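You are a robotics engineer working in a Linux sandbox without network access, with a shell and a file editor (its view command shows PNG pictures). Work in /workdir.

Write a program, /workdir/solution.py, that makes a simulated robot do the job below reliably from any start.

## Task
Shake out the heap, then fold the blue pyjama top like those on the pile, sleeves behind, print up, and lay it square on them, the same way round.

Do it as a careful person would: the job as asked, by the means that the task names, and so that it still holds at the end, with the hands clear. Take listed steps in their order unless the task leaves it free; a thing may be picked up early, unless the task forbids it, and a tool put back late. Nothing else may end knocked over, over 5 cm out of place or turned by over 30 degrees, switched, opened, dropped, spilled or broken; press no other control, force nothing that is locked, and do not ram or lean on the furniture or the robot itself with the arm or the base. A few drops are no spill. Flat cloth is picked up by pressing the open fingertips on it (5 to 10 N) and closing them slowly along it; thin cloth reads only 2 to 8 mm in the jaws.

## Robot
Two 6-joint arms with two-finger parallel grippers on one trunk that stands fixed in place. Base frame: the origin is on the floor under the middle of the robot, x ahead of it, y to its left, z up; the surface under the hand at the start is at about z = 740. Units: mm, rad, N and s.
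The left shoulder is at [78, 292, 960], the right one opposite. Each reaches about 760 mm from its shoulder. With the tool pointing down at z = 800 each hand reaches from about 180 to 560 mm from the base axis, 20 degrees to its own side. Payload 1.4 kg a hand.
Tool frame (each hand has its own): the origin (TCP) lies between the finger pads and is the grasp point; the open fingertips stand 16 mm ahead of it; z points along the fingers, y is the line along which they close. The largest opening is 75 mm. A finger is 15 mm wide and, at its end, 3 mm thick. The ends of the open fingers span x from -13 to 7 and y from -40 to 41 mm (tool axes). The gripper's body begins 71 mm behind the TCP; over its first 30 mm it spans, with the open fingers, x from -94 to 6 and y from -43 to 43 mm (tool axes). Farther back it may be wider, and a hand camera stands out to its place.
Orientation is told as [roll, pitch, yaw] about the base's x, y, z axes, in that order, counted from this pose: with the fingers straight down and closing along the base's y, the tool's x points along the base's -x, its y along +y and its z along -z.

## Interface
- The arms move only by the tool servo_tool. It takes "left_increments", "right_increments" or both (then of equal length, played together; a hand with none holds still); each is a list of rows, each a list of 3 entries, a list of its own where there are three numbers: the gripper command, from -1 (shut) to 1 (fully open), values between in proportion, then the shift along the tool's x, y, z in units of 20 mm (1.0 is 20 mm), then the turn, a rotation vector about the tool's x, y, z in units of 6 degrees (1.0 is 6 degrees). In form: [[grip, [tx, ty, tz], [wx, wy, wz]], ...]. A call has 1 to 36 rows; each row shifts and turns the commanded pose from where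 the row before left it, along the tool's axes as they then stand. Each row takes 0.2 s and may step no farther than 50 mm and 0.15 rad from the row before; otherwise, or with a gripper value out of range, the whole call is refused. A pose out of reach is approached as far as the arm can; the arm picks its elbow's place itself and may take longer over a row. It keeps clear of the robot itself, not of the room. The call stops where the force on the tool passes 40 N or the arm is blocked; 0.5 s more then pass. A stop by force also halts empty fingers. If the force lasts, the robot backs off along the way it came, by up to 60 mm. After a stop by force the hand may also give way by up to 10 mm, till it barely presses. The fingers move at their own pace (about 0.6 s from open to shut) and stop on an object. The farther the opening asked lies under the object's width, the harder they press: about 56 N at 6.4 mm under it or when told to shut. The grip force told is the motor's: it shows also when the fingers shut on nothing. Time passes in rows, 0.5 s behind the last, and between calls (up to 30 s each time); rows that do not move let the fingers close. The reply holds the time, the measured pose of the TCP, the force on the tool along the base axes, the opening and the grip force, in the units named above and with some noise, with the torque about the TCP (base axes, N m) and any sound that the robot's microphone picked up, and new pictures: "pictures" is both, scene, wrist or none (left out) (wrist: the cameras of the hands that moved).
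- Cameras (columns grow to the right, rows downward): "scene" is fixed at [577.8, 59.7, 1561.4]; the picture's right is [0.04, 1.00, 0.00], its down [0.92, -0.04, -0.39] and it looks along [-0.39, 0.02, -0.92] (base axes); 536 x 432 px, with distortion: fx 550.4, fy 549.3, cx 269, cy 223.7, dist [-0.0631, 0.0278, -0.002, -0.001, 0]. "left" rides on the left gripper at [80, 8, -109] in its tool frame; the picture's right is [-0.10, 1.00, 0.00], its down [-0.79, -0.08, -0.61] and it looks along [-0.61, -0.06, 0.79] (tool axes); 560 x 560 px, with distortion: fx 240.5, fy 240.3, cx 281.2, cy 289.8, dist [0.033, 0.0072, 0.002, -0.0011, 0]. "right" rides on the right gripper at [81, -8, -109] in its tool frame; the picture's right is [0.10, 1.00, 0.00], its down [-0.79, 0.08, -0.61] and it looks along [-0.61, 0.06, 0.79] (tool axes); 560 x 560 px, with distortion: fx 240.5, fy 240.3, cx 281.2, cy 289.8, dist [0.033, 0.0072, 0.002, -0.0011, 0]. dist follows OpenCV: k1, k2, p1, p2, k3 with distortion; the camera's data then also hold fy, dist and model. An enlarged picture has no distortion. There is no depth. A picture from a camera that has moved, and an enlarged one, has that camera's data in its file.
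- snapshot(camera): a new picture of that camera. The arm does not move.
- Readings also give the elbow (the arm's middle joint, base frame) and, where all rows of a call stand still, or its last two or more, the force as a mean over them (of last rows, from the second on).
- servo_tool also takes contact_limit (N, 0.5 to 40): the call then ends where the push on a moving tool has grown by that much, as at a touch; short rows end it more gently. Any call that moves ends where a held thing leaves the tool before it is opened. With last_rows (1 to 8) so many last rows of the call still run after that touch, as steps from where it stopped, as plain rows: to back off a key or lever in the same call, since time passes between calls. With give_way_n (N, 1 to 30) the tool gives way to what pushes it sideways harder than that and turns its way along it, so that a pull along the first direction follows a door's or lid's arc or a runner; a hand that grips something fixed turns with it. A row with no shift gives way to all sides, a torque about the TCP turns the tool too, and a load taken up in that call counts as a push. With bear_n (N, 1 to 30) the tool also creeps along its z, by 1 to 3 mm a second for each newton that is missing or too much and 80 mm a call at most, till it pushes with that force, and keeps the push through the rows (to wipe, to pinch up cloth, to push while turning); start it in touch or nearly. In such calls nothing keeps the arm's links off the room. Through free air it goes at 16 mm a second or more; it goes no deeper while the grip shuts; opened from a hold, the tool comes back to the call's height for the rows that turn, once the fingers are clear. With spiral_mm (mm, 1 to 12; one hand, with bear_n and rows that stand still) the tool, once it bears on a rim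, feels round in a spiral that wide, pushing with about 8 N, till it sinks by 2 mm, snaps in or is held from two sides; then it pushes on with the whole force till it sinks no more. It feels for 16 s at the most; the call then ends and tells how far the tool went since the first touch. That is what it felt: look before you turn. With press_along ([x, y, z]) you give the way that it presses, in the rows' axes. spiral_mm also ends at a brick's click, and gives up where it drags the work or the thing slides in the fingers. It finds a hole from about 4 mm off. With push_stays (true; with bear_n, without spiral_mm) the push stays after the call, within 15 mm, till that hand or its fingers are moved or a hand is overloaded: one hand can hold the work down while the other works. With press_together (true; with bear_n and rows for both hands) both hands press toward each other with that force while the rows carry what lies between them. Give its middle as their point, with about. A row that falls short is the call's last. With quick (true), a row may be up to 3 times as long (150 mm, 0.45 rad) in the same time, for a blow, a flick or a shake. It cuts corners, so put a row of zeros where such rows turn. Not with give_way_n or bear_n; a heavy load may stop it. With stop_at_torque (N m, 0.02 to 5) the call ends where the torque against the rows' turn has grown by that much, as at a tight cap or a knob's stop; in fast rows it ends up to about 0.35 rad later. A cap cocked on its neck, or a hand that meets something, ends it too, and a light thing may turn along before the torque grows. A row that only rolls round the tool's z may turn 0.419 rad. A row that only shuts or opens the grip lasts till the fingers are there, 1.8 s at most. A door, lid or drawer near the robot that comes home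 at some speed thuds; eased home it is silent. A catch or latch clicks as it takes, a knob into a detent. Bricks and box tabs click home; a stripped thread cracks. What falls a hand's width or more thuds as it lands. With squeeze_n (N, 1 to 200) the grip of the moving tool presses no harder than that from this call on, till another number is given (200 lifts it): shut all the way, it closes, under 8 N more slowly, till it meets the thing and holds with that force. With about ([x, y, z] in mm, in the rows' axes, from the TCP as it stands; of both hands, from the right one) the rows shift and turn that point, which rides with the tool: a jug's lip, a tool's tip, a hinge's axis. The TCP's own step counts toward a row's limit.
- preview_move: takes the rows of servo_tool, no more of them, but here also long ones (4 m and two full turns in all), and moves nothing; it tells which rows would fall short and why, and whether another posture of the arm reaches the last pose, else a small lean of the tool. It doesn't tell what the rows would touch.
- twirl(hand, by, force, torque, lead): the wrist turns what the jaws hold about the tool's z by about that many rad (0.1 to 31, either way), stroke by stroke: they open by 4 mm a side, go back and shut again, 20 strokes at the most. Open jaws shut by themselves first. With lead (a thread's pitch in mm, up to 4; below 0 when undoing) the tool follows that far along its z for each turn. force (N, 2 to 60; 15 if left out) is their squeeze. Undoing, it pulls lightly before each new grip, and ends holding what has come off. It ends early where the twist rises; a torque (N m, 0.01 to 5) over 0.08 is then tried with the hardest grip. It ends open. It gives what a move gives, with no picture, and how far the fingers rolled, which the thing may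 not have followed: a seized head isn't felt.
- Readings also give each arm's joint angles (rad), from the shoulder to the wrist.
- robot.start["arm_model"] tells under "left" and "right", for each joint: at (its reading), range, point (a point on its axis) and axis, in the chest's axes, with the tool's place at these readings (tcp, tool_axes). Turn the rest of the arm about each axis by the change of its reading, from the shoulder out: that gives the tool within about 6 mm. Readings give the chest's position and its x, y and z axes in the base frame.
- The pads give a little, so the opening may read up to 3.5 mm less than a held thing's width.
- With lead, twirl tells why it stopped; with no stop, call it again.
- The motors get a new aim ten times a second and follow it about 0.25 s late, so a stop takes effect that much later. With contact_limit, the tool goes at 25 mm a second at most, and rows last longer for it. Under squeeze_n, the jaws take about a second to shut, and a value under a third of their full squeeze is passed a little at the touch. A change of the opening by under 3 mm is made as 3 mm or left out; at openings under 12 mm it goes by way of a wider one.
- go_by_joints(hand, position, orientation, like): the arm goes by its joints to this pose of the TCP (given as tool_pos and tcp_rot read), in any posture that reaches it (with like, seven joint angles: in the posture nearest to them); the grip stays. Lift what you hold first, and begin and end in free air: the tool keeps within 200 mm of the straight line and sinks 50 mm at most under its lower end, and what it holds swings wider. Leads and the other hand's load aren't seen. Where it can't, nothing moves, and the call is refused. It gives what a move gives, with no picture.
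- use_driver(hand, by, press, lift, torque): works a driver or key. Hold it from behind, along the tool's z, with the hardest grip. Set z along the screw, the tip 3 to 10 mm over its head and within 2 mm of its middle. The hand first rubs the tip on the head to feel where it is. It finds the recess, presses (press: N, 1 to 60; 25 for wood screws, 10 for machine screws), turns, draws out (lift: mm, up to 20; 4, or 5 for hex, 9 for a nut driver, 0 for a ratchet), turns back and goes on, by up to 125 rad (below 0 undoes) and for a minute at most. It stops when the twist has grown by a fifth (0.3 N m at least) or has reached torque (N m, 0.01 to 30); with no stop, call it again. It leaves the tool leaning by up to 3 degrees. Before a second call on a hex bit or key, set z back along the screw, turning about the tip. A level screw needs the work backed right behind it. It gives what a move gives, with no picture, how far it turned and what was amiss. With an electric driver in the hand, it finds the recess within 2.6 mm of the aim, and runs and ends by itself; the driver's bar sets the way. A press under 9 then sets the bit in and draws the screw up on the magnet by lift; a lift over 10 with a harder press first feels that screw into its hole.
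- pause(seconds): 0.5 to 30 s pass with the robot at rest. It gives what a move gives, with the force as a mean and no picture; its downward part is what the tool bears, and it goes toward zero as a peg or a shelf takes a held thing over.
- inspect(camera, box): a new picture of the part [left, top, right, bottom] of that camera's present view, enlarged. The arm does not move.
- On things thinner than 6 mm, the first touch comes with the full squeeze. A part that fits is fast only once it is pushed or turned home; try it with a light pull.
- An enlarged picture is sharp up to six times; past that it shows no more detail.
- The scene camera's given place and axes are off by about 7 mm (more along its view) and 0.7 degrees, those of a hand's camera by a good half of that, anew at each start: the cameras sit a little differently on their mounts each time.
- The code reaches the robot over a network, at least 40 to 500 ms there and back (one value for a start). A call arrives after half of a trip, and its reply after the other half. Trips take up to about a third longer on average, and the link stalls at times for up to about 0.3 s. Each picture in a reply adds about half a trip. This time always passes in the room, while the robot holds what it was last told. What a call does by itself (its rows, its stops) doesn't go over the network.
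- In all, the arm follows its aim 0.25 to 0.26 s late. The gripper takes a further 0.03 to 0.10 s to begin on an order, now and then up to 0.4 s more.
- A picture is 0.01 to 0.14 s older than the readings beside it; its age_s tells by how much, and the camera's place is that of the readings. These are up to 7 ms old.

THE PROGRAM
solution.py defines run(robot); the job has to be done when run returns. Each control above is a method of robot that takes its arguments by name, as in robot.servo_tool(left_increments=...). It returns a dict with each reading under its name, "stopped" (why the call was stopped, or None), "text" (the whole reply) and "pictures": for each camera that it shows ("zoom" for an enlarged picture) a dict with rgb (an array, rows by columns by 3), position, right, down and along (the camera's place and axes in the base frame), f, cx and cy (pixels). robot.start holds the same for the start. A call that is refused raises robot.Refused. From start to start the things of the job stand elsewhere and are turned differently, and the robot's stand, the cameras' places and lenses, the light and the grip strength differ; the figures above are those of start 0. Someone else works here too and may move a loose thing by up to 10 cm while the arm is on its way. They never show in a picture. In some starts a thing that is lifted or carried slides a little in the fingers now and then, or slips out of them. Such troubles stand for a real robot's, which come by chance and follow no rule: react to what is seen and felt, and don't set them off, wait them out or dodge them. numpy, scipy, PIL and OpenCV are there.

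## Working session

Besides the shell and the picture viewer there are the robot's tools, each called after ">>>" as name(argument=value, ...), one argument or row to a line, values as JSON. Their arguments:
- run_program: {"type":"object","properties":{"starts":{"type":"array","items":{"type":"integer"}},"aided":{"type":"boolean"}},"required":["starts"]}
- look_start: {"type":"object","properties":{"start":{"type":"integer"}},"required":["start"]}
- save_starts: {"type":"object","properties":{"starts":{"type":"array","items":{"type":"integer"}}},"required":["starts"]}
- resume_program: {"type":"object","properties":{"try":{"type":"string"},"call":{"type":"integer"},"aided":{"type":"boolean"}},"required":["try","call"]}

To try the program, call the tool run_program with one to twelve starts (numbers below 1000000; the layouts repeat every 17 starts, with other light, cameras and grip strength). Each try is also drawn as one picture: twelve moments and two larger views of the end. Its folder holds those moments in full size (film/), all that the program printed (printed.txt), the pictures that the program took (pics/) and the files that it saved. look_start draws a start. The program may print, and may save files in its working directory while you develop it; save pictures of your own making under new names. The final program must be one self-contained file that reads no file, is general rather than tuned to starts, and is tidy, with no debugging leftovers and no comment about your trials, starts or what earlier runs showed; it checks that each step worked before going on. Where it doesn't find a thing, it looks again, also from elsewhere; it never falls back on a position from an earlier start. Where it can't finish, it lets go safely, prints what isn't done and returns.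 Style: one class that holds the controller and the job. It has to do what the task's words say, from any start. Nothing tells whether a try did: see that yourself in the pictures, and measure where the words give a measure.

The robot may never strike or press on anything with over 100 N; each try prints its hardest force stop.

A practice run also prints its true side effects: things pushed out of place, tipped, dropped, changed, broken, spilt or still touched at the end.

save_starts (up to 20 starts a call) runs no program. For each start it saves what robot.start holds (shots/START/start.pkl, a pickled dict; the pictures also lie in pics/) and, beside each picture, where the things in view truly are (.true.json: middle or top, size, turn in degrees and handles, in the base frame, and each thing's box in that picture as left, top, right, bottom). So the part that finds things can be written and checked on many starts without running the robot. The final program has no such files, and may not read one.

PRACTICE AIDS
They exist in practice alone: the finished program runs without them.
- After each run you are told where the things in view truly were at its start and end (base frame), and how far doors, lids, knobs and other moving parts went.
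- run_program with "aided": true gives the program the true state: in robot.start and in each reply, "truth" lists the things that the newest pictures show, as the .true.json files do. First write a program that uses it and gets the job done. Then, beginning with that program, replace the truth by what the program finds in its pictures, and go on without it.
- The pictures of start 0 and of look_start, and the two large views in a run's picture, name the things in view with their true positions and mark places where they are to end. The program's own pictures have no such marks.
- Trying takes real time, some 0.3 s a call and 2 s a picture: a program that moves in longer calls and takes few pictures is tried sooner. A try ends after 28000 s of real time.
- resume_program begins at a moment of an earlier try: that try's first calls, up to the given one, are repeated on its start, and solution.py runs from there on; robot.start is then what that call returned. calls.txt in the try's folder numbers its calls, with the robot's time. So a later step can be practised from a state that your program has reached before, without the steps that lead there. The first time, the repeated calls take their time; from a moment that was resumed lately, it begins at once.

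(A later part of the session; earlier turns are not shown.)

```bash
cd /workdir; sed -n 1,560p solution.py
```

```text
"""Shakes out a crumpled pyjama top, folds it and lays it on the pile of folded ones.

The top is shaken out by its cuffs, spread by its hem, halved with the lower part behind, and then lifted along one
side's fold and laid on the pile over its other sleeve. Only one hand reaches the pile where it lies, so it is slid
between the hands for that, and pushed back afterward.

Units are mm, degrees and N, in the robot's base frame. A pose is (position, rotation matrix) of a hand's TCP. On the
garment, s runs from the collar to the hem and t across it from its middle; on the pile, s runs toward the collars.
"""
import contextlib
import itertools
from collections import namedtuple

import cv2
import numpy as np
from scipy import ndimage
from scipy.optimize import least_squares
from scipy.spatial.transform import Rotation

# ---------------------------------------------------------------------- the robot

HANDS = ("left", "right")
SIDES = {"left": 1, "right": -1}
UP = np.array([0.0, 0.0, 1.0])
FINGERS_DOWN = np.diag([-1.0, 1.0, -1.0])
FINGERTIPS = np.array([-3.0, 0.0, 16.0])  # in the tool's axes, like the next three
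OPEN_TIP = np.array([5.1, 39.6, 16.0])
CAMERA = np.array([80.0, 0.0, -109.0])
WRIST_TO_TCP = np.array([44.0, 0.0, 166.3])
FINGER_SLANTS = np.array([[22.0, 12.0], [22.0, -12.0], [0.0, 15.0], [0.0, -15.0]])  # of the shut fingers' edges
ARM_BASE = {"left": np.array([60.0, 300.0, 960.0]), "right": np.array([60.0, -300.0, 960.0])}
SHOULDER, UPPER_ARM, FOREARM, WRIST = 20.0, 264.0, 252.24, 73.9
FOREARM_BEND = 0.24018  # rad, like all joint angles
JOINT_MIN = np.array([-2.58, -1.535, 0.6, -1.535, 0.035, -2.059])
JOINT_MAX = np.array([2.58, 2.059, 3.054, 1.535, 3.106, 2.059])
JOINT_LAG = np.array([4.5, 15, 12, 12, 9.5, 8.3]) / 1000  # how far friction makes a joint trail its command
JOINT_SAG = np.array([0, -2, 7, -1, 0, 0]) / 1000
ARM_STIFFNESS = 65000.0  # N/mm downward, times the square of the reach
BODY = np.array([165.0, 432.0, 850.0])  # the front, side and top of the box that the robot stands on
KEEP_OUT = np.array([262.0, 494.0])  # fingertips near the table hardly get inside this box round the robot
# Spheres that wrap an arm: link (upper arm, forearm, wrist, tool), x and z on it, radius, and how far the centre
# stays from the robot's body and from the table.
SPHERE_LINK, SPHERE_X, SPHERE_Z, SPHERE_RADIUS, BODY_GAP, TABLE_GAP = np.array([
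    [0, 190, 0, 40, 60, 0], [0, 266, 0, 55, 60, 0], [1, 68, 43, 52, 60, 50], [1, 122, 34, 38, 60, 50],
    [1, 184, 12, 33, 60, 50], [1, 256, 0, 42, 60, 60], [2, 0, -78, 38, 55, 60], [2, 50, -82, 35, 55, 40],
    [2, 90, -88, 29, 55, 40], [3, -44, -130, 42, 65, 60], [3, -44, -90, 52, 80, 55], [3, -28, -55, 42, 74, 38],
    [3, -10, -25, 26, 54, 15], [3, 0, 0, 20, 44, -99], [3, 25, -115, 18, 34, 25], [3, 80, -109, 22, 34, 26]]).T
# Poses (radius, azimuth, z, tilt, spin) about an arm's base: at rest, and of both hands for the first look round.
PARKED = (230, 0, 1090, 25)
SURVEY = [((330, 8, 1030, 12, 30), (330, -10, 1030, 12, -30)),
          ((380, -35, 1060, 23, -30), (320, -55, 1060, 15, 30)),
          ((220, -25, 1110, 32), (220, 25, 1110, 32))]

# ---------------------------------------------------------------------- the garments

TABLE_Z, PILE_Z = 740.0, 782.0
PILE_HALF = np.array([114.5, 94.5])  # half the length and width of a folded top
PILE_GYRATION = 75.0  # the radius of gyration of the pile's friction on the table
TOP_LENGTH, TOP_HALF_WIDTH = 405, 153
MOON = np.array([165.0, -10.0])  # (s, t) of the middle of the print's moon
# The print as discs (s and t from there, radius): the moon, the bite out of it, and the stars.
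PRINT_DISCS = [(-8.8, 11.2, 39.8), (-24.1, 30.3, 33.1),
               (-27, 37, 8), (-32, -46, 5), (10, 67, 5), (38, -31, 5), (42, 41, 5)]
PRINT_SHOWS = 0.2  # the least match with it

# ---------------------------------------------------------------------- folding
# Insets tell how far inside an edge a pinch lies, openings how wide it begins, and taut how much farther apart the
# hands go once they hold. Ways list the stations (s, height, tilt) of both hands.

CUFF_INSETS, CUFF_OPENING = {"left": (-10, 0), "right": (12, -12)}, 30
CUFF_CLOSING, CUFF_SPINS, CUFF_REACH = 48, {"left": 0, "right": 30}, 645
CUFF_LAY = [(660, 350, 60), (640, 295, 55), (545, 185, 40), (430, 75, 20), (345, 15, 5)]
HEM_INSET, HEM_OPENING, HEM_TAUT = (4, 20), 32, 10
HEM_LAY = [(715, 455, 70), (690, 415, 65), (600, 320, 55), (500, 215, 45), (400, 110, 30), (312, 14, 10)]
HEM_SLACKS = (0, 50)  # how far short of its end that way may stop where room is scarce
HALF_LENGTH, HALF_SKEW = 221, -1.0  # where the fold across the top lies, and how it is turned
HALF_INSET, HALF_OPENING, HALF_TAUT = 20, 44, 15
HALF_LAY = [(290, 250, 35), (275, 190, 35), (180, 160, 35), (100, 105, 35), (45, 50, 40), (10, 12, 45)]
SIDE_FOLD = 86  # t of the fold along the top's side
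SHOULDER_INSET, FOLD_INSET, SIDE_OPENING, SIDE_TAUT = 62, 26, 44, 15
SIDE_GAPS = (4.4, 4.0)  # the least gap that shows all layers in the pinch at the shoulder, at first and when repeated
# How far the fingers lean about their closing line, which keeps two hands that are close together apart.
UPRIGHT, SIDE_LEANS, LAY_LEANS = {"left": 0, "right": 0}, {"left": 35, "right": 0}, {"left": 10, "right": 0}
FOLD_TWIST = 12  # how far a hand may readily turn against a fold that it holds
PILE_LAY = [(-82, 345, 30), (-57, 305, 30), (3, 245, 35), (48, 200, 40), (98, 172, 45), (143, 163, 45),
            (98, 188, 45), (75, 184, 45), (31, 132, 40), (-11, 80, 40), (-53, 36, 45), (-81, 14, 45)]
PILE_LIFT = [(-40, 130, 40), (0, 240, 35), (0, 345, 30)]
LAY_FORWARD, LAY_SHEAR = 15, 0.06  # how far the hands stay toward the collars: in all, and for each mm of their height
# Turns (1, the top beyond the pile in the left view, the top in the right view) into the s of its two sides.
LAY_GAUGE = np.array([[-7.9, -0.34, 0.39], [-5.9, -0.51, 0.77]])
LEEWAYS = (1.0, 1.0, 1.0, 1.15, 1.3, 1.5, 2.0)  # by how much the checks are widened, round by round

# ---------------------------------------------------------------------- moving the pile

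DRAW_FORCE, DRAW_DEPTHS = 20, (62, 36)  # the press on it, and the deepest command for that on the way and at its end
CREEP = 0.024  # the share of the way home by which the folded top creeps ahead on the pile
PUSH_Z, PUSH_RISE = 749.0, 13  # the fingertips' height, and how far above it they may ride
PUSH_LEANS = (17, 6)  # of the fingers' front, at best and at need, so that they meet the lowest garment alone
PUSH_SHORT = 10  # how far the fingertips fall short of their reading, along the arm
PUSH_LEG, PUSH_GAIN, PUSH_LEAD = 17, 0.6, 0.6  # a push's steps, and the shares of its error and friction made up for
PUSH_GRIP = 0.68  # the share of their sideways motion that the fingertips pass on to the pile
PUSH_LENGTHS = (40, 90, 160)
PUSH_REACH = ((0, 30, 60, 100, 130), (640, 595, 560, 545, 455))  # a push's angle to the arm, and how far out it may be
PUSH_EFFORT = {"left": 2.5, "right": 1.0}


def turn(axis, degrees):
    """Rotation matrix about the x (0), y (1) or z (2) axis."""
    c, s = np.cos(np.radians(degrees)), np.sin(np.radians(degrees))
    i, j = (axis + 1) % 3, (axis + 2) % 3
    matrix = np.eye(3)
    matrix[i, i], matrix[i, j], matrix[j, i], matrix[j, j] = c, -s, s, c
    return matrix


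def from_rotvec(vector):
    return Rotation.from_rotvec(vector).as_matrix()


def to_rotvec(matrix):
    return Rotation.from_matrix(matrix).as_rotvec()


def unit(degrees):
    return np.stack([np.cos(np.radians(degrees)), np.sin(np.radians(degrees))], axis=-1)


def bearing(vector):
    return np.degrees(np.arctan2(np.asarray(vector)[..., 1], np.asarray(vector)[..., 0]))


def wrap(degrees, period=360.0):
    return (degrees + period / 2) % period - period / 2


def at_height(xy, z):
    return np.array([xy[0], xy[1], z], float)


def attitude(heading, tilt, spin=0.0):
    """Fingers that lean by tilt toward the heading; at no spin they close across the heading."""
    return turn(2, heading) @ turn(1, -tilt) @ turn(2, spin) @ FINGERS_DOWN


def joints_for(hand, pose):
    """Joint angles (rad) that give a pose; where the arm is too short, the elbow's lies far beyond its range."""
    position, rotation = pose[:2]
    wrist = position - rotation @ WRIST_TO_TCP - ARM_BASE[hand]
    pan = np.arctan2(wrist[1], wrist[0])
    into_plane = turn(2, -np.degrees(pan))
    fingers, wrist = into_plane @ rotation[:, 2], into_plane @ wrist
    side, pitch = np.arcsin(np.clip(fingers[1], -1, 1)), np.arctan2(fingers[0], -fingers[2])
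    u, v = wrist[0] - SHOULDER - WRIST * np.sin(pitch), wrist[2] + WRIST * np.cos(pitch)
    span = np.hypot(u, v)
    cosine = (UPPER_ARM ** 2 + span ** 2 - FOREARM ** 2) / (2 * UPPER_ARM * span)
    upper = np.arctan2(v, u) + np.arccos(np.clip(cosine, -1, 1))
    fore = np.arctan2(v - UPPER_ARM * np.sin(upper), u - UPPER_ARM * np.cos(upper)) - FOREARM_BEND
    lacking = max(span - UPPER_ARM - FOREARM, 0) / 50
    roll = (turn(1, -np.degrees(pitch)) @ turn(0, np.degrees(side))).T @ into_plane @ rotation @ FINGERS_DOWN
    return np.array([pan, np.pi / 2 - upper, upper - fore - lacking, np.pi / 2 + fore - pitch, np.pi / 2 + side,
                     np.arctan2(roll[1, 0], roll[0, 0])])


def pose_for(hand, joints):
    upper = np.pi / 2 - joints[1]
    fore = upper - joints[2] + FOREARM_BEND
    pitch = np.pi - joints[1] - joints[2] - joints[3]
    wrist = np.array([SHOULDER + UPPER_ARM * np.cos(upper) + FOREARM * np.cos(fore) + WRIST * np.sin(pitch), 0.0,
                      UPPER_ARM * np.sin(upper) + FOREARM * np.sin(fore) - WRIST * np.cos(pitch)])
    pan = turn(2, np.degrees(joints[0]))
    rotation = (pan @ turn(1, -np.degrees(pitch)) @ turn(0, np.degrees(joints[4]) - 90)
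                @ turn(2, np.degrees(joints[5])) @ FINGERS_DOWN)
    return ARM_BASE[hand] + pan @ wrist + rotation @ WRIST_TO_TCP, rotation


def spheres(hand, pose, joints):
    """Centres of the spheres that wrap an arm."""
    upper = np.pi / 2 - joints[1]
    slopes = np.exp(1j * np.array([upper, upper - joints[2] + FOREARM_BEND, np.pi - joints[1:4].sum()]))
    starts = SHOULDER + np.cumsum([0, UPPER_ARM * slopes[0], FOREARM * slopes[1]])
    on_arm = SPHERE_LINK < 3
    link = SPHERE_LINK[on_arm]
    flat = starts[link] + slopes[link] * (SPHERE_X + 1j * SPHERE_Z)[on_arm]
    arm = ARM_BASE[hand] + np.array([flat.real * np.cos(joints[0]), flat.real * np.sin(joints[0]), flat.imag]).T
    return np.vstack([arm, pose[0] + np.array([SPHERE_X, SPHERE_Z]).T[~on_arm] @ pose[1][:, ::2].T])


def sphere_gaps(left, right):
    return np.linalg.norm(left[:, None] - right, axis=2) - SPHERE_RADIUS[:, None] - SPHERE_RADIUS


def gap_between(poses):
    """The free space between the two arms at {hand: pose}."""
    return float(sphere_gaps(*(spheres(hand, poses[hand], joints_for(hand, poses[hand])) for hand in HANDS)).min())


def tips_of(pose):
    return pose[0] + pose[1] @ FINGERTIPS


def on_tips(point, rotation):
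    """The pose whose lowest fingertip edge is at a point."""
    return np.array(point, float) - rotation @ FINGERTIPS + UP * 9 * abs(rotation[2, 0]), rotation


def raised(pose, height):
    return pose[0] + UP * height, pose[1]


def displaced(pose, xy):
    return pose[0] + at_height(xy, 0), pose[1]


def backed(pose, length):
    return pose[0] - length * pose[1][:, 2], pose[1]


def azimuth(hand, point):
    return bearing(np.asarray(point)[..., :2] - ARM_BASE[hand][:2])


def distance(hand, point):
    """How far points lie from an arm's base, seen from above."""
    return np.linalg.norm(np.asarray(point)[..., :2] - ARM_BASE[hand][:2], axis=-1)


def give(hand, pose):
    """How far (mm) an arm yields upward to each newton."""
    return distance(hand, pose[0]) ** 2 / ARM_STIFFNESS


def radial_pose(hand, radius, outward, z, tilt, spin=0.0):
    return at_height(ARM_BASE[hand][:2] + radius * unit(outward), z), attitude(outward, tilt, spin)


def off_box(points, half):
    """How far points lie outside a box round the origin."""
    beyond = np.abs(points) - half
    return np.linalg.norm(np.maximum(beyond, 0), axis=-1) + np.minimum(beyond.max(axis=-1), 0)


def hardship(value, easy, utmost):
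    """A cost that begins where a value passes what is easy, and grows steeply beyond the utmost."""
    share = np.maximum((value - easy) / (utmost - easy), 0)
    return 4 * share ** 2 + 6 * share ** 4


def print_pattern():
    """Weights, on cells of 2 mm round the moon's middle, of where the print lies."""
    cells = np.moveaxis(np.mgrid[-80:81:2, -80:81:2], 0, -1)
    outer, inner, *stars = (np.clip((radius - np.linalg.norm(cells - (s, t), axis=2)) / 3 + 0.5, 0, 1)
                            for s, t, radius in PRINT_DISCS)
    pattern = np.maximum(outer - inner, 0) + 1.5 * sum(stars)
    return (pattern / pattern.sum()).astype(np.float32)


def box_pattern(half):
    """Weights, on cells of 2 mm, of a rectangle's rim: positive inside its edges and negative outside."""
    outside = (np.abs(np.moveaxis(np.mgrid[-180:181:2, -180:181:2], 0, -1)) - half).max(axis=2)
    pattern = -np.tanh(outside / 3) * (np.abs(outside) < 26)
    return (pattern / np.abs(pattern).sum()).astype(np.float32)


Outline = namedtuple("Outline", "grid mask z views")  # the cells at height z that the top covers in some views


class Unfinished(Exception):
    """The job cannot go on; the message tells why."""


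class Setback(Exception):
    """A step did not work, and the top has to be spread out anew; the message tells why."""


class Frame:
    """Plane coordinates (s, t) with their origin and the heading of s in the base frame, and a grid on them."""

    def __init__(self, origin, heading, s_range=(-400, 400), t_range=(-400, 400), cell=2.0):
        self.origin, self.heading, self.cell = np.array(origin[:2], float), heading, cell
        self.s, self.t = np.arange(*s_range, cell), np.arange(*t_range, cell)
        self.shape = len(self.s), len(self.t)

    def xy(self, s, t):
        return self.origin + np.multiply.outer(s, unit(self.heading)) + np.multiply.outer(t, unit(self.heading + 90))

    def st(self, xy):
        return (np.asarray(xy)[..., :2] - self.origin) @ np.array([unit(self.heading), unit(self.heading + 90)]).T

    def moved(self, s, t, degrees=0.0):
        return Frame(self.xy(s, t), self.heading + degrees)

    def state(self):
        return np.array([*self.origin, self.heading])

    def offset_of(self, other):
        """How far another frame lies from this one, and by how many degrees it is turned."""
        return np.linalg.norm(other.origin - self.origin), abs(wrap(other.heading - self.heading))

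    def grid(self, s_range, t_range, cell=2.0):
        return Frame(self.origin, self.heading, s_range, t_range, cell)

    def points(self, z):
        return np.dstack([self.xy(*np.meshgrid(self.s, self.t, indexing="ij")), np.full(self.shape, z)])

    def cells(self, mask):
        """The (s, t) of a mask's cells."""
        return np.c_[self.s[rows], self.t[columns]]


class TopFolder:
    """The controller of both arms and their cameras, and the folding job."""

    def __init__(self, robot):
        self.robot = robot
        self.reply = robot.start
        self.wrist_error = {hand: np.zeros(6) for hand in HANDS}
        self.mount_error = {hand: np.zeros(3) for hand in HANDS}
        self.seat_error = {hand: np.zeros(3) for hand in HANDS}
        self.opening = {hand: float(self.reply[hand + "_finger_gap"]) for hand in HANDS}
        self.sent = {hand: self.read_pose(hand) for hand in HANDS}
        self.adrift = set()
        self.white, self.print_offsets = {}, {}
        self.room_yaw = None
        self.table = None
        self.home = self.pile = self.pushes_home = None
        self.heaped = True
        self.pile_away = self.covered = self.looked_again = False
        self.undone = []
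        self.hem_slack = 0
        self.shake_at = self.spread_at = self.halve_at = self.pile_at = None

    # ------------------------------------------------------------------ postures

    def read_pose(self, hand):
        rotation = Rotation.from_euler("xyz", self.reply[hand + "_tcp_rot"]).as_matrix() @ FINGERS_DOWN
        return np.array(self.reply[hand + "_tool_pos"], float), rotation

    def shifted(self, hand, pose, sign):
        """Turns a pose as read into the true one (sign 1), or a true one into its reading (sign -1)."""
        joints = joints_for(hand, pose)
        return pose_for(hand, joints + sign * self.wrist_error[hand]) if joints[2] > FOREARM_BEND else pose[:2]

    def pose(self, hand):
        return self.shifted(hand, self.read_pose(hand), 1)

    def aim(self, hand):
        return self.shifted(hand, self.sent[hand], 1)

    def strains(self, poses, pile=None):
        """By how much poses (about mm) pass the margins kept from the joints' ends, the robot, the table and a pile.

        The second result tells how far the two arms come inside the margin between them.
        """
        own, centres = [], {}
        for hand, pose in poses.items():
            joints = joints_for(hand, pose)
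            centres[hand] = places = spheres(hand, pose, joints)
            joints = joints - self.wrist_error[hand]
            below = TABLE_GAP + TABLE_Z - places[:, 2]
            own += [(0.1 - np.minimum(joints - JOINT_MIN, JOINT_MAX - joints)) * 120, BODY_GAP - off_box(places, BODY),
                    105 - np.linalg.norm(places - ARM_BASE[hand], axis=1), below]
            if pile:
                own.append(np.minimum(below + PILE_Z - TABLE_Z, SPHERE_RADIUS - off_box(pile.st(places), PILE_HALF)))
        mutual = 45 - sphere_gaps(centres["left"], centres["right"]).min(axis=1) if len(poses) == 2 else np.zeros(1)
        return np.maximum(np.concatenate(own), 0), np.maximum(mutual, 0)

    def arranged(self, points, wishes, guesses=None, twist=15.0, lean=25.0, level=1.0, pile=None, rises=(0,)):
        """Poses with the fingertips at points that fit the arms, turned as near to the wished rotations as can be.

        twist and lean tell by how many degrees they may readily differ; level, how far (sine) the closing line may
        slope. Gives the cost and the poses; the cost is infinite where they do not fit.
        """
        hands, guesses = list(points), guesses or wishes

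        def poses_of(values):
            return {hand: on_tips(points[hand], from_rotvec(values[3 * index:][:3]) @ guesses[hand])
                    for index, hand in enumerate(hands)}

        def misfit(values):
            poses = poses_of(values)
            parts = [values / 1.2]
            for rise in rises:
                own, mutual = self.strains({hand: raised(pose, rise) for hand, pose in poses.items()}, pile)
                parts += [own, mutual / 8]
            for hand, (_, rotation) in poses.items():
                turned = wrap(bearing(rotation[:, 1]) - bearing(wishes[hand][:, 1]))
                parts += [[turned / twist, rotation[2, 1] / level], (rotation - wishes[hand])[:, 2] / np.radians(lean)]
            return np.concatenate(parts)

        fit = least_squares(misfit, np.zeros(3 * len(hands)), x_scale=0.3, ftol=1e-3, xtol=1e-3, max_nfev=40)
        poses = poses_of(fit.x)
        own, mutual = self.strains(poses, pile)
        return (fit.cost if own.max() < 7 and mutual.max() < 38 else np.inf), poses

    def fitted(self, points, wishes, guesses=None, twist=15.0):
        """As arranged, but the hands turn farther from the wished rotations where nothing else fits."""
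        outward = {hand: attitude(azimuth(hand, points[hand]), 15) for hand in points}
        for slack, start in ((1, guesses), (3, guesses), (3, outward)):
            cost, poses = self.arranged(points, wishes, start, twist * slack, 25 * slack)
            if np.isfinite(cost):
                return poses
        raise Unfinished("a place is out of the arms' reach")

    def eased(self, hand, pose):
        """The pose, leant and turned as far as the arm needs to fit."""
        if self.strains({hand: pose})[0].max() < 7:
            return pose
        return self.fitted({hand: tips_of(pose) - UP * 9 * abs(pose[1][2, 0])}, {hand: pose[1]})[hand]

    # ------------------------------------------------------------------ moves

    def play(self, paths, **options):
        """Plays lists of (position, rotation, opening), one entry a row; tells whether all of it was done."""
        count = len(next(iter(paths.values())))
        if count > 36:
            return (self.play({hand: path[:count // 2] for hand, path in paths.items()}, **options)
                    and self.play({hand: path[count // 2:] for hand, path in paths.items()}, **options))
        ends, rows = {}, {}
        for hand, path in paths.items():
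            position, rotation = self.sent[hand]
            rows[hand + "_increments"] = steps = []
            for entry in path:
                next_position, next_rotation = self.shifted(hand, entry, -1)
                steps.append([float(np.clip(entry[2] / 37.5 - 1, -1, 1)),
                              (rotation.T @ (next_position - position) / 20).tolist(),
                              (to_rotvec(rotation.T @ next_rotation) / np.radians(6)).tolist()])
                position, rotation = next_position, next_rotation
            ends[hand] = position, rotation
        self.reply = self.robot.servo_tool(**rows, **options)
        self.sent.update(ends)
        for hand, path in paths.items():
            self.opening[hand] = path[-1][2]
            if self.reply["stopped"] or hand + " hand out of reach" in self.reply["text"]:
                self.sent[hand] = self.read_pose(hand)
                self.adrift.add(hand)
        arrived = all(np.linalg.norm(self.sent[hand][0] - ends[hand][0]) < 25 for hand in paths)
        return arrived and not self.reply["stopped"]

    def regain(self, hands):
        """Sets the commanded pose of hands in free air anew where a move that was cut short has left it uncertain."""
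        for hand in self.adrift & set(hands):
            position, rotation = self.sent[hand]
            if position[2] > TABLE_Z + 80:
                with contextlib.suppress(self.robot.Refused):
                    self.reply = self.robot.go_by_joints(
                        hand=hand, position=position.tolist(), like=list(self.reply[hand + "_joint angles"]),
                        orientation=Rotation.from_matrix(rotation @ FINGERS_DOWN).as_euler("xyz").tolist())
                    self.adrift.remove(hand)

    @staticmethod
    def between(hand, start, end, count, by_joints):
        shares = np.arange(1, count + 1) / count
        if by_joints:
            first, last = joints_for(hand, start), joints_for(hand, end)
            return [pose_for(hand, first + (last - first) * share) for share in shares]
        twist = to_rotvec(start[1].T @ end[1])
        return [(start[0] + (end[0] - start[0]) * share, start[1] @ from_rotvec(twist * share)) for share in shares]

    def rows_through(self, ways, step, by_joints=False):
        """Cuts equally long lists of poses into rows that the hands can play together."""
        paths = {hand: [] for hand in ways}
        here = {hand: self.aim(hand) for hand in ways}
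        for index in range(len(next(iter(ways.values())))):
            count = 1
            while True:
                legs = {hand: self.between(hand, here[hand], ways[hand][index], count, by_joints) for hand in ways}
                need = max(max(np.linalg.norm(b[0] - a[0]) / step, np.linalg.norm(to_rotvec(a[1].T @ b[1])) / 0.135)
                           for hand, leg in legs.items() for a, b in zip([here[hand]] + leg, leg))
                if need <= 1:
                    break
                if count > 100:
                    raise Unfinished("there is no smooth way to a pose")
                count = max(count + 1, int(count * need))
            for hand, leg in legs.items():
                paths[hand] += [pose + (self.opening[hand],) for pose in leg]
                here[hand] = leg[-1]
        return paths

    def follow(self, ways, step=45.0, by_joints=False, settle=0, **options):
        """Moves hands through equally long lists of poses, then rests for some rows."""
        paths = self.rows_through(ways, step, by_joints)
        return self.play({hand: path + path[-1:] * settle for hand, path in paths.items()}, **options)

    def move(self, ways, **options):
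        """As follow, for {hand: pose or list of poses}, with each pose eased to fit its arm."""
        return self.follow({hand: [self.eased(hand, pose) for pose in (way if isinstance(way, list) else [way])]
                            for hand, way in ways.items()}, **options)

    def least_gap(self, paths):
        """The least free space between the arms along paths; a hand that has none stands still."""
        count = len(next(iter(paths.values())))
        return min(gap_between({hand: paths[hand][row] if hand in paths else self.aim(hand) for hand in HANDS})
                   for row in range(count))

    def travel(self, poses, **options):
        """Moves free hands to poses by their joints: together, or one after the other where that is safer."""
        self.regain(poses)
        ways = {hand: [self.eased(hand, pose)] for hand, pose in poses.items()}
        if len(poses) == 2:
            plans = [ways]
            for first, second in (HANDS, HANDS[::-1]):
                here, there = {hand: [self.aim(hand)] for hand in HANDS}, [radial_pose(second, *PARKED)]
                plans += [{first: ways[first] * 2, second: here[second] + ways[second]},
                          {first: here[first] + ways[first] * 2, second: there * 2 + ways[second]}]
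            gaps = [min(self.least_gap(self.rows_through(plan, 45, True)), 45) for plan in plans]
            ways = plans[np.argmax([gap - 6 * len(plan["left"]) for gap, plan in zip(gaps, plans)])]
        return self.move(ways, by_joints=True, settle=1, **options)

    def jaws(self, hands, opening):
        return self.play({hand: [self.aim(hand) + (opening,)] for hand in hands})

    def holds(self, hand):
        return self.opening[hand] == 0 and 0.1 < self.reply[hand + "_finger_gap"] < 20

    def park(self, hand):
        self.travel({hand: radial_pose(hand, *PARKED)})

    # ------------------------------------------------------------------ cameras

    def view_of(self, camera, picture):
        """A picture with its lens and, for a hand's camera, the joints and the camera's seat on the tool."""
        left, _, right = np.linalg.svd(np.array([picture["right"], picture["down"], picture["along"]], float).T)
        view = dict(camera=camera, rgb=self.balanced(camera, picture["rgb"]),
                    position=np.array(picture["position"], float), rotation=left @ right,
                    dist=np.array(picture.get("dist", np.zeros(5)), float),
                    lens=np.array([[picture["f"], 0, picture["cx"]],
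                                   [0, picture.get("fy", picture["f"]), picture["cy"]], [0, 0, 1]], float))
        if camera in HANDS:
            position, rotation = self.read_pose(camera)
            view["joints"] = joints_for(camera, (position, rotation))
            view["seat"] = rotation.T @ (view["position"] - position), rotation.T @ view["rotation"]
        view["lines"] = self.find_lines(view)
        return view

    def balanced(self, camera, rgb):
        """The picture with the pale surroundings of that camera's first picture as grey of value 1."""
        rgb = rgb.astype(np.float32)
        if camera not in self.white:
            value = rgb.mean(axis=2)
            self.white[camera] = np.median(rgb[value > np.percentile(value, 75)], axis=0)
        return rgb / self.white[camera]

    @staticmethod
    def rays(view, pixels):
        """Unit rays through pixels, in the camera's axes."""
        flat = cv2.undistortPoints(np.asarray(pixels, float).reshape(-1, 1, 2), view["lens"], view["dist"])
        rays = np.c_[flat.reshape(-1, 2), np.ones(len(flat))]
        return rays / np.linalg.norm(rays, axis=1)[:, None]

    @staticmethod
    def project(view, points):
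        """Pixels at which points appear; far outside the picture for points that the lens doesn't cover."""
        local = (points - view["position"]) @ view["rotation"]
        depth = np.maximum(local[..., 2], 1e-3)
        x, y = local[..., 0] / depth, local[..., 1] / depth
        covered = x * x + y * y < 3.5
        x, y = np.where(covered, x, 2.0), np.where(covered, y, 2.0)
        k1, k2, p1, p2, k3 = view["dist"]
        r2 = x * x + y * y
```

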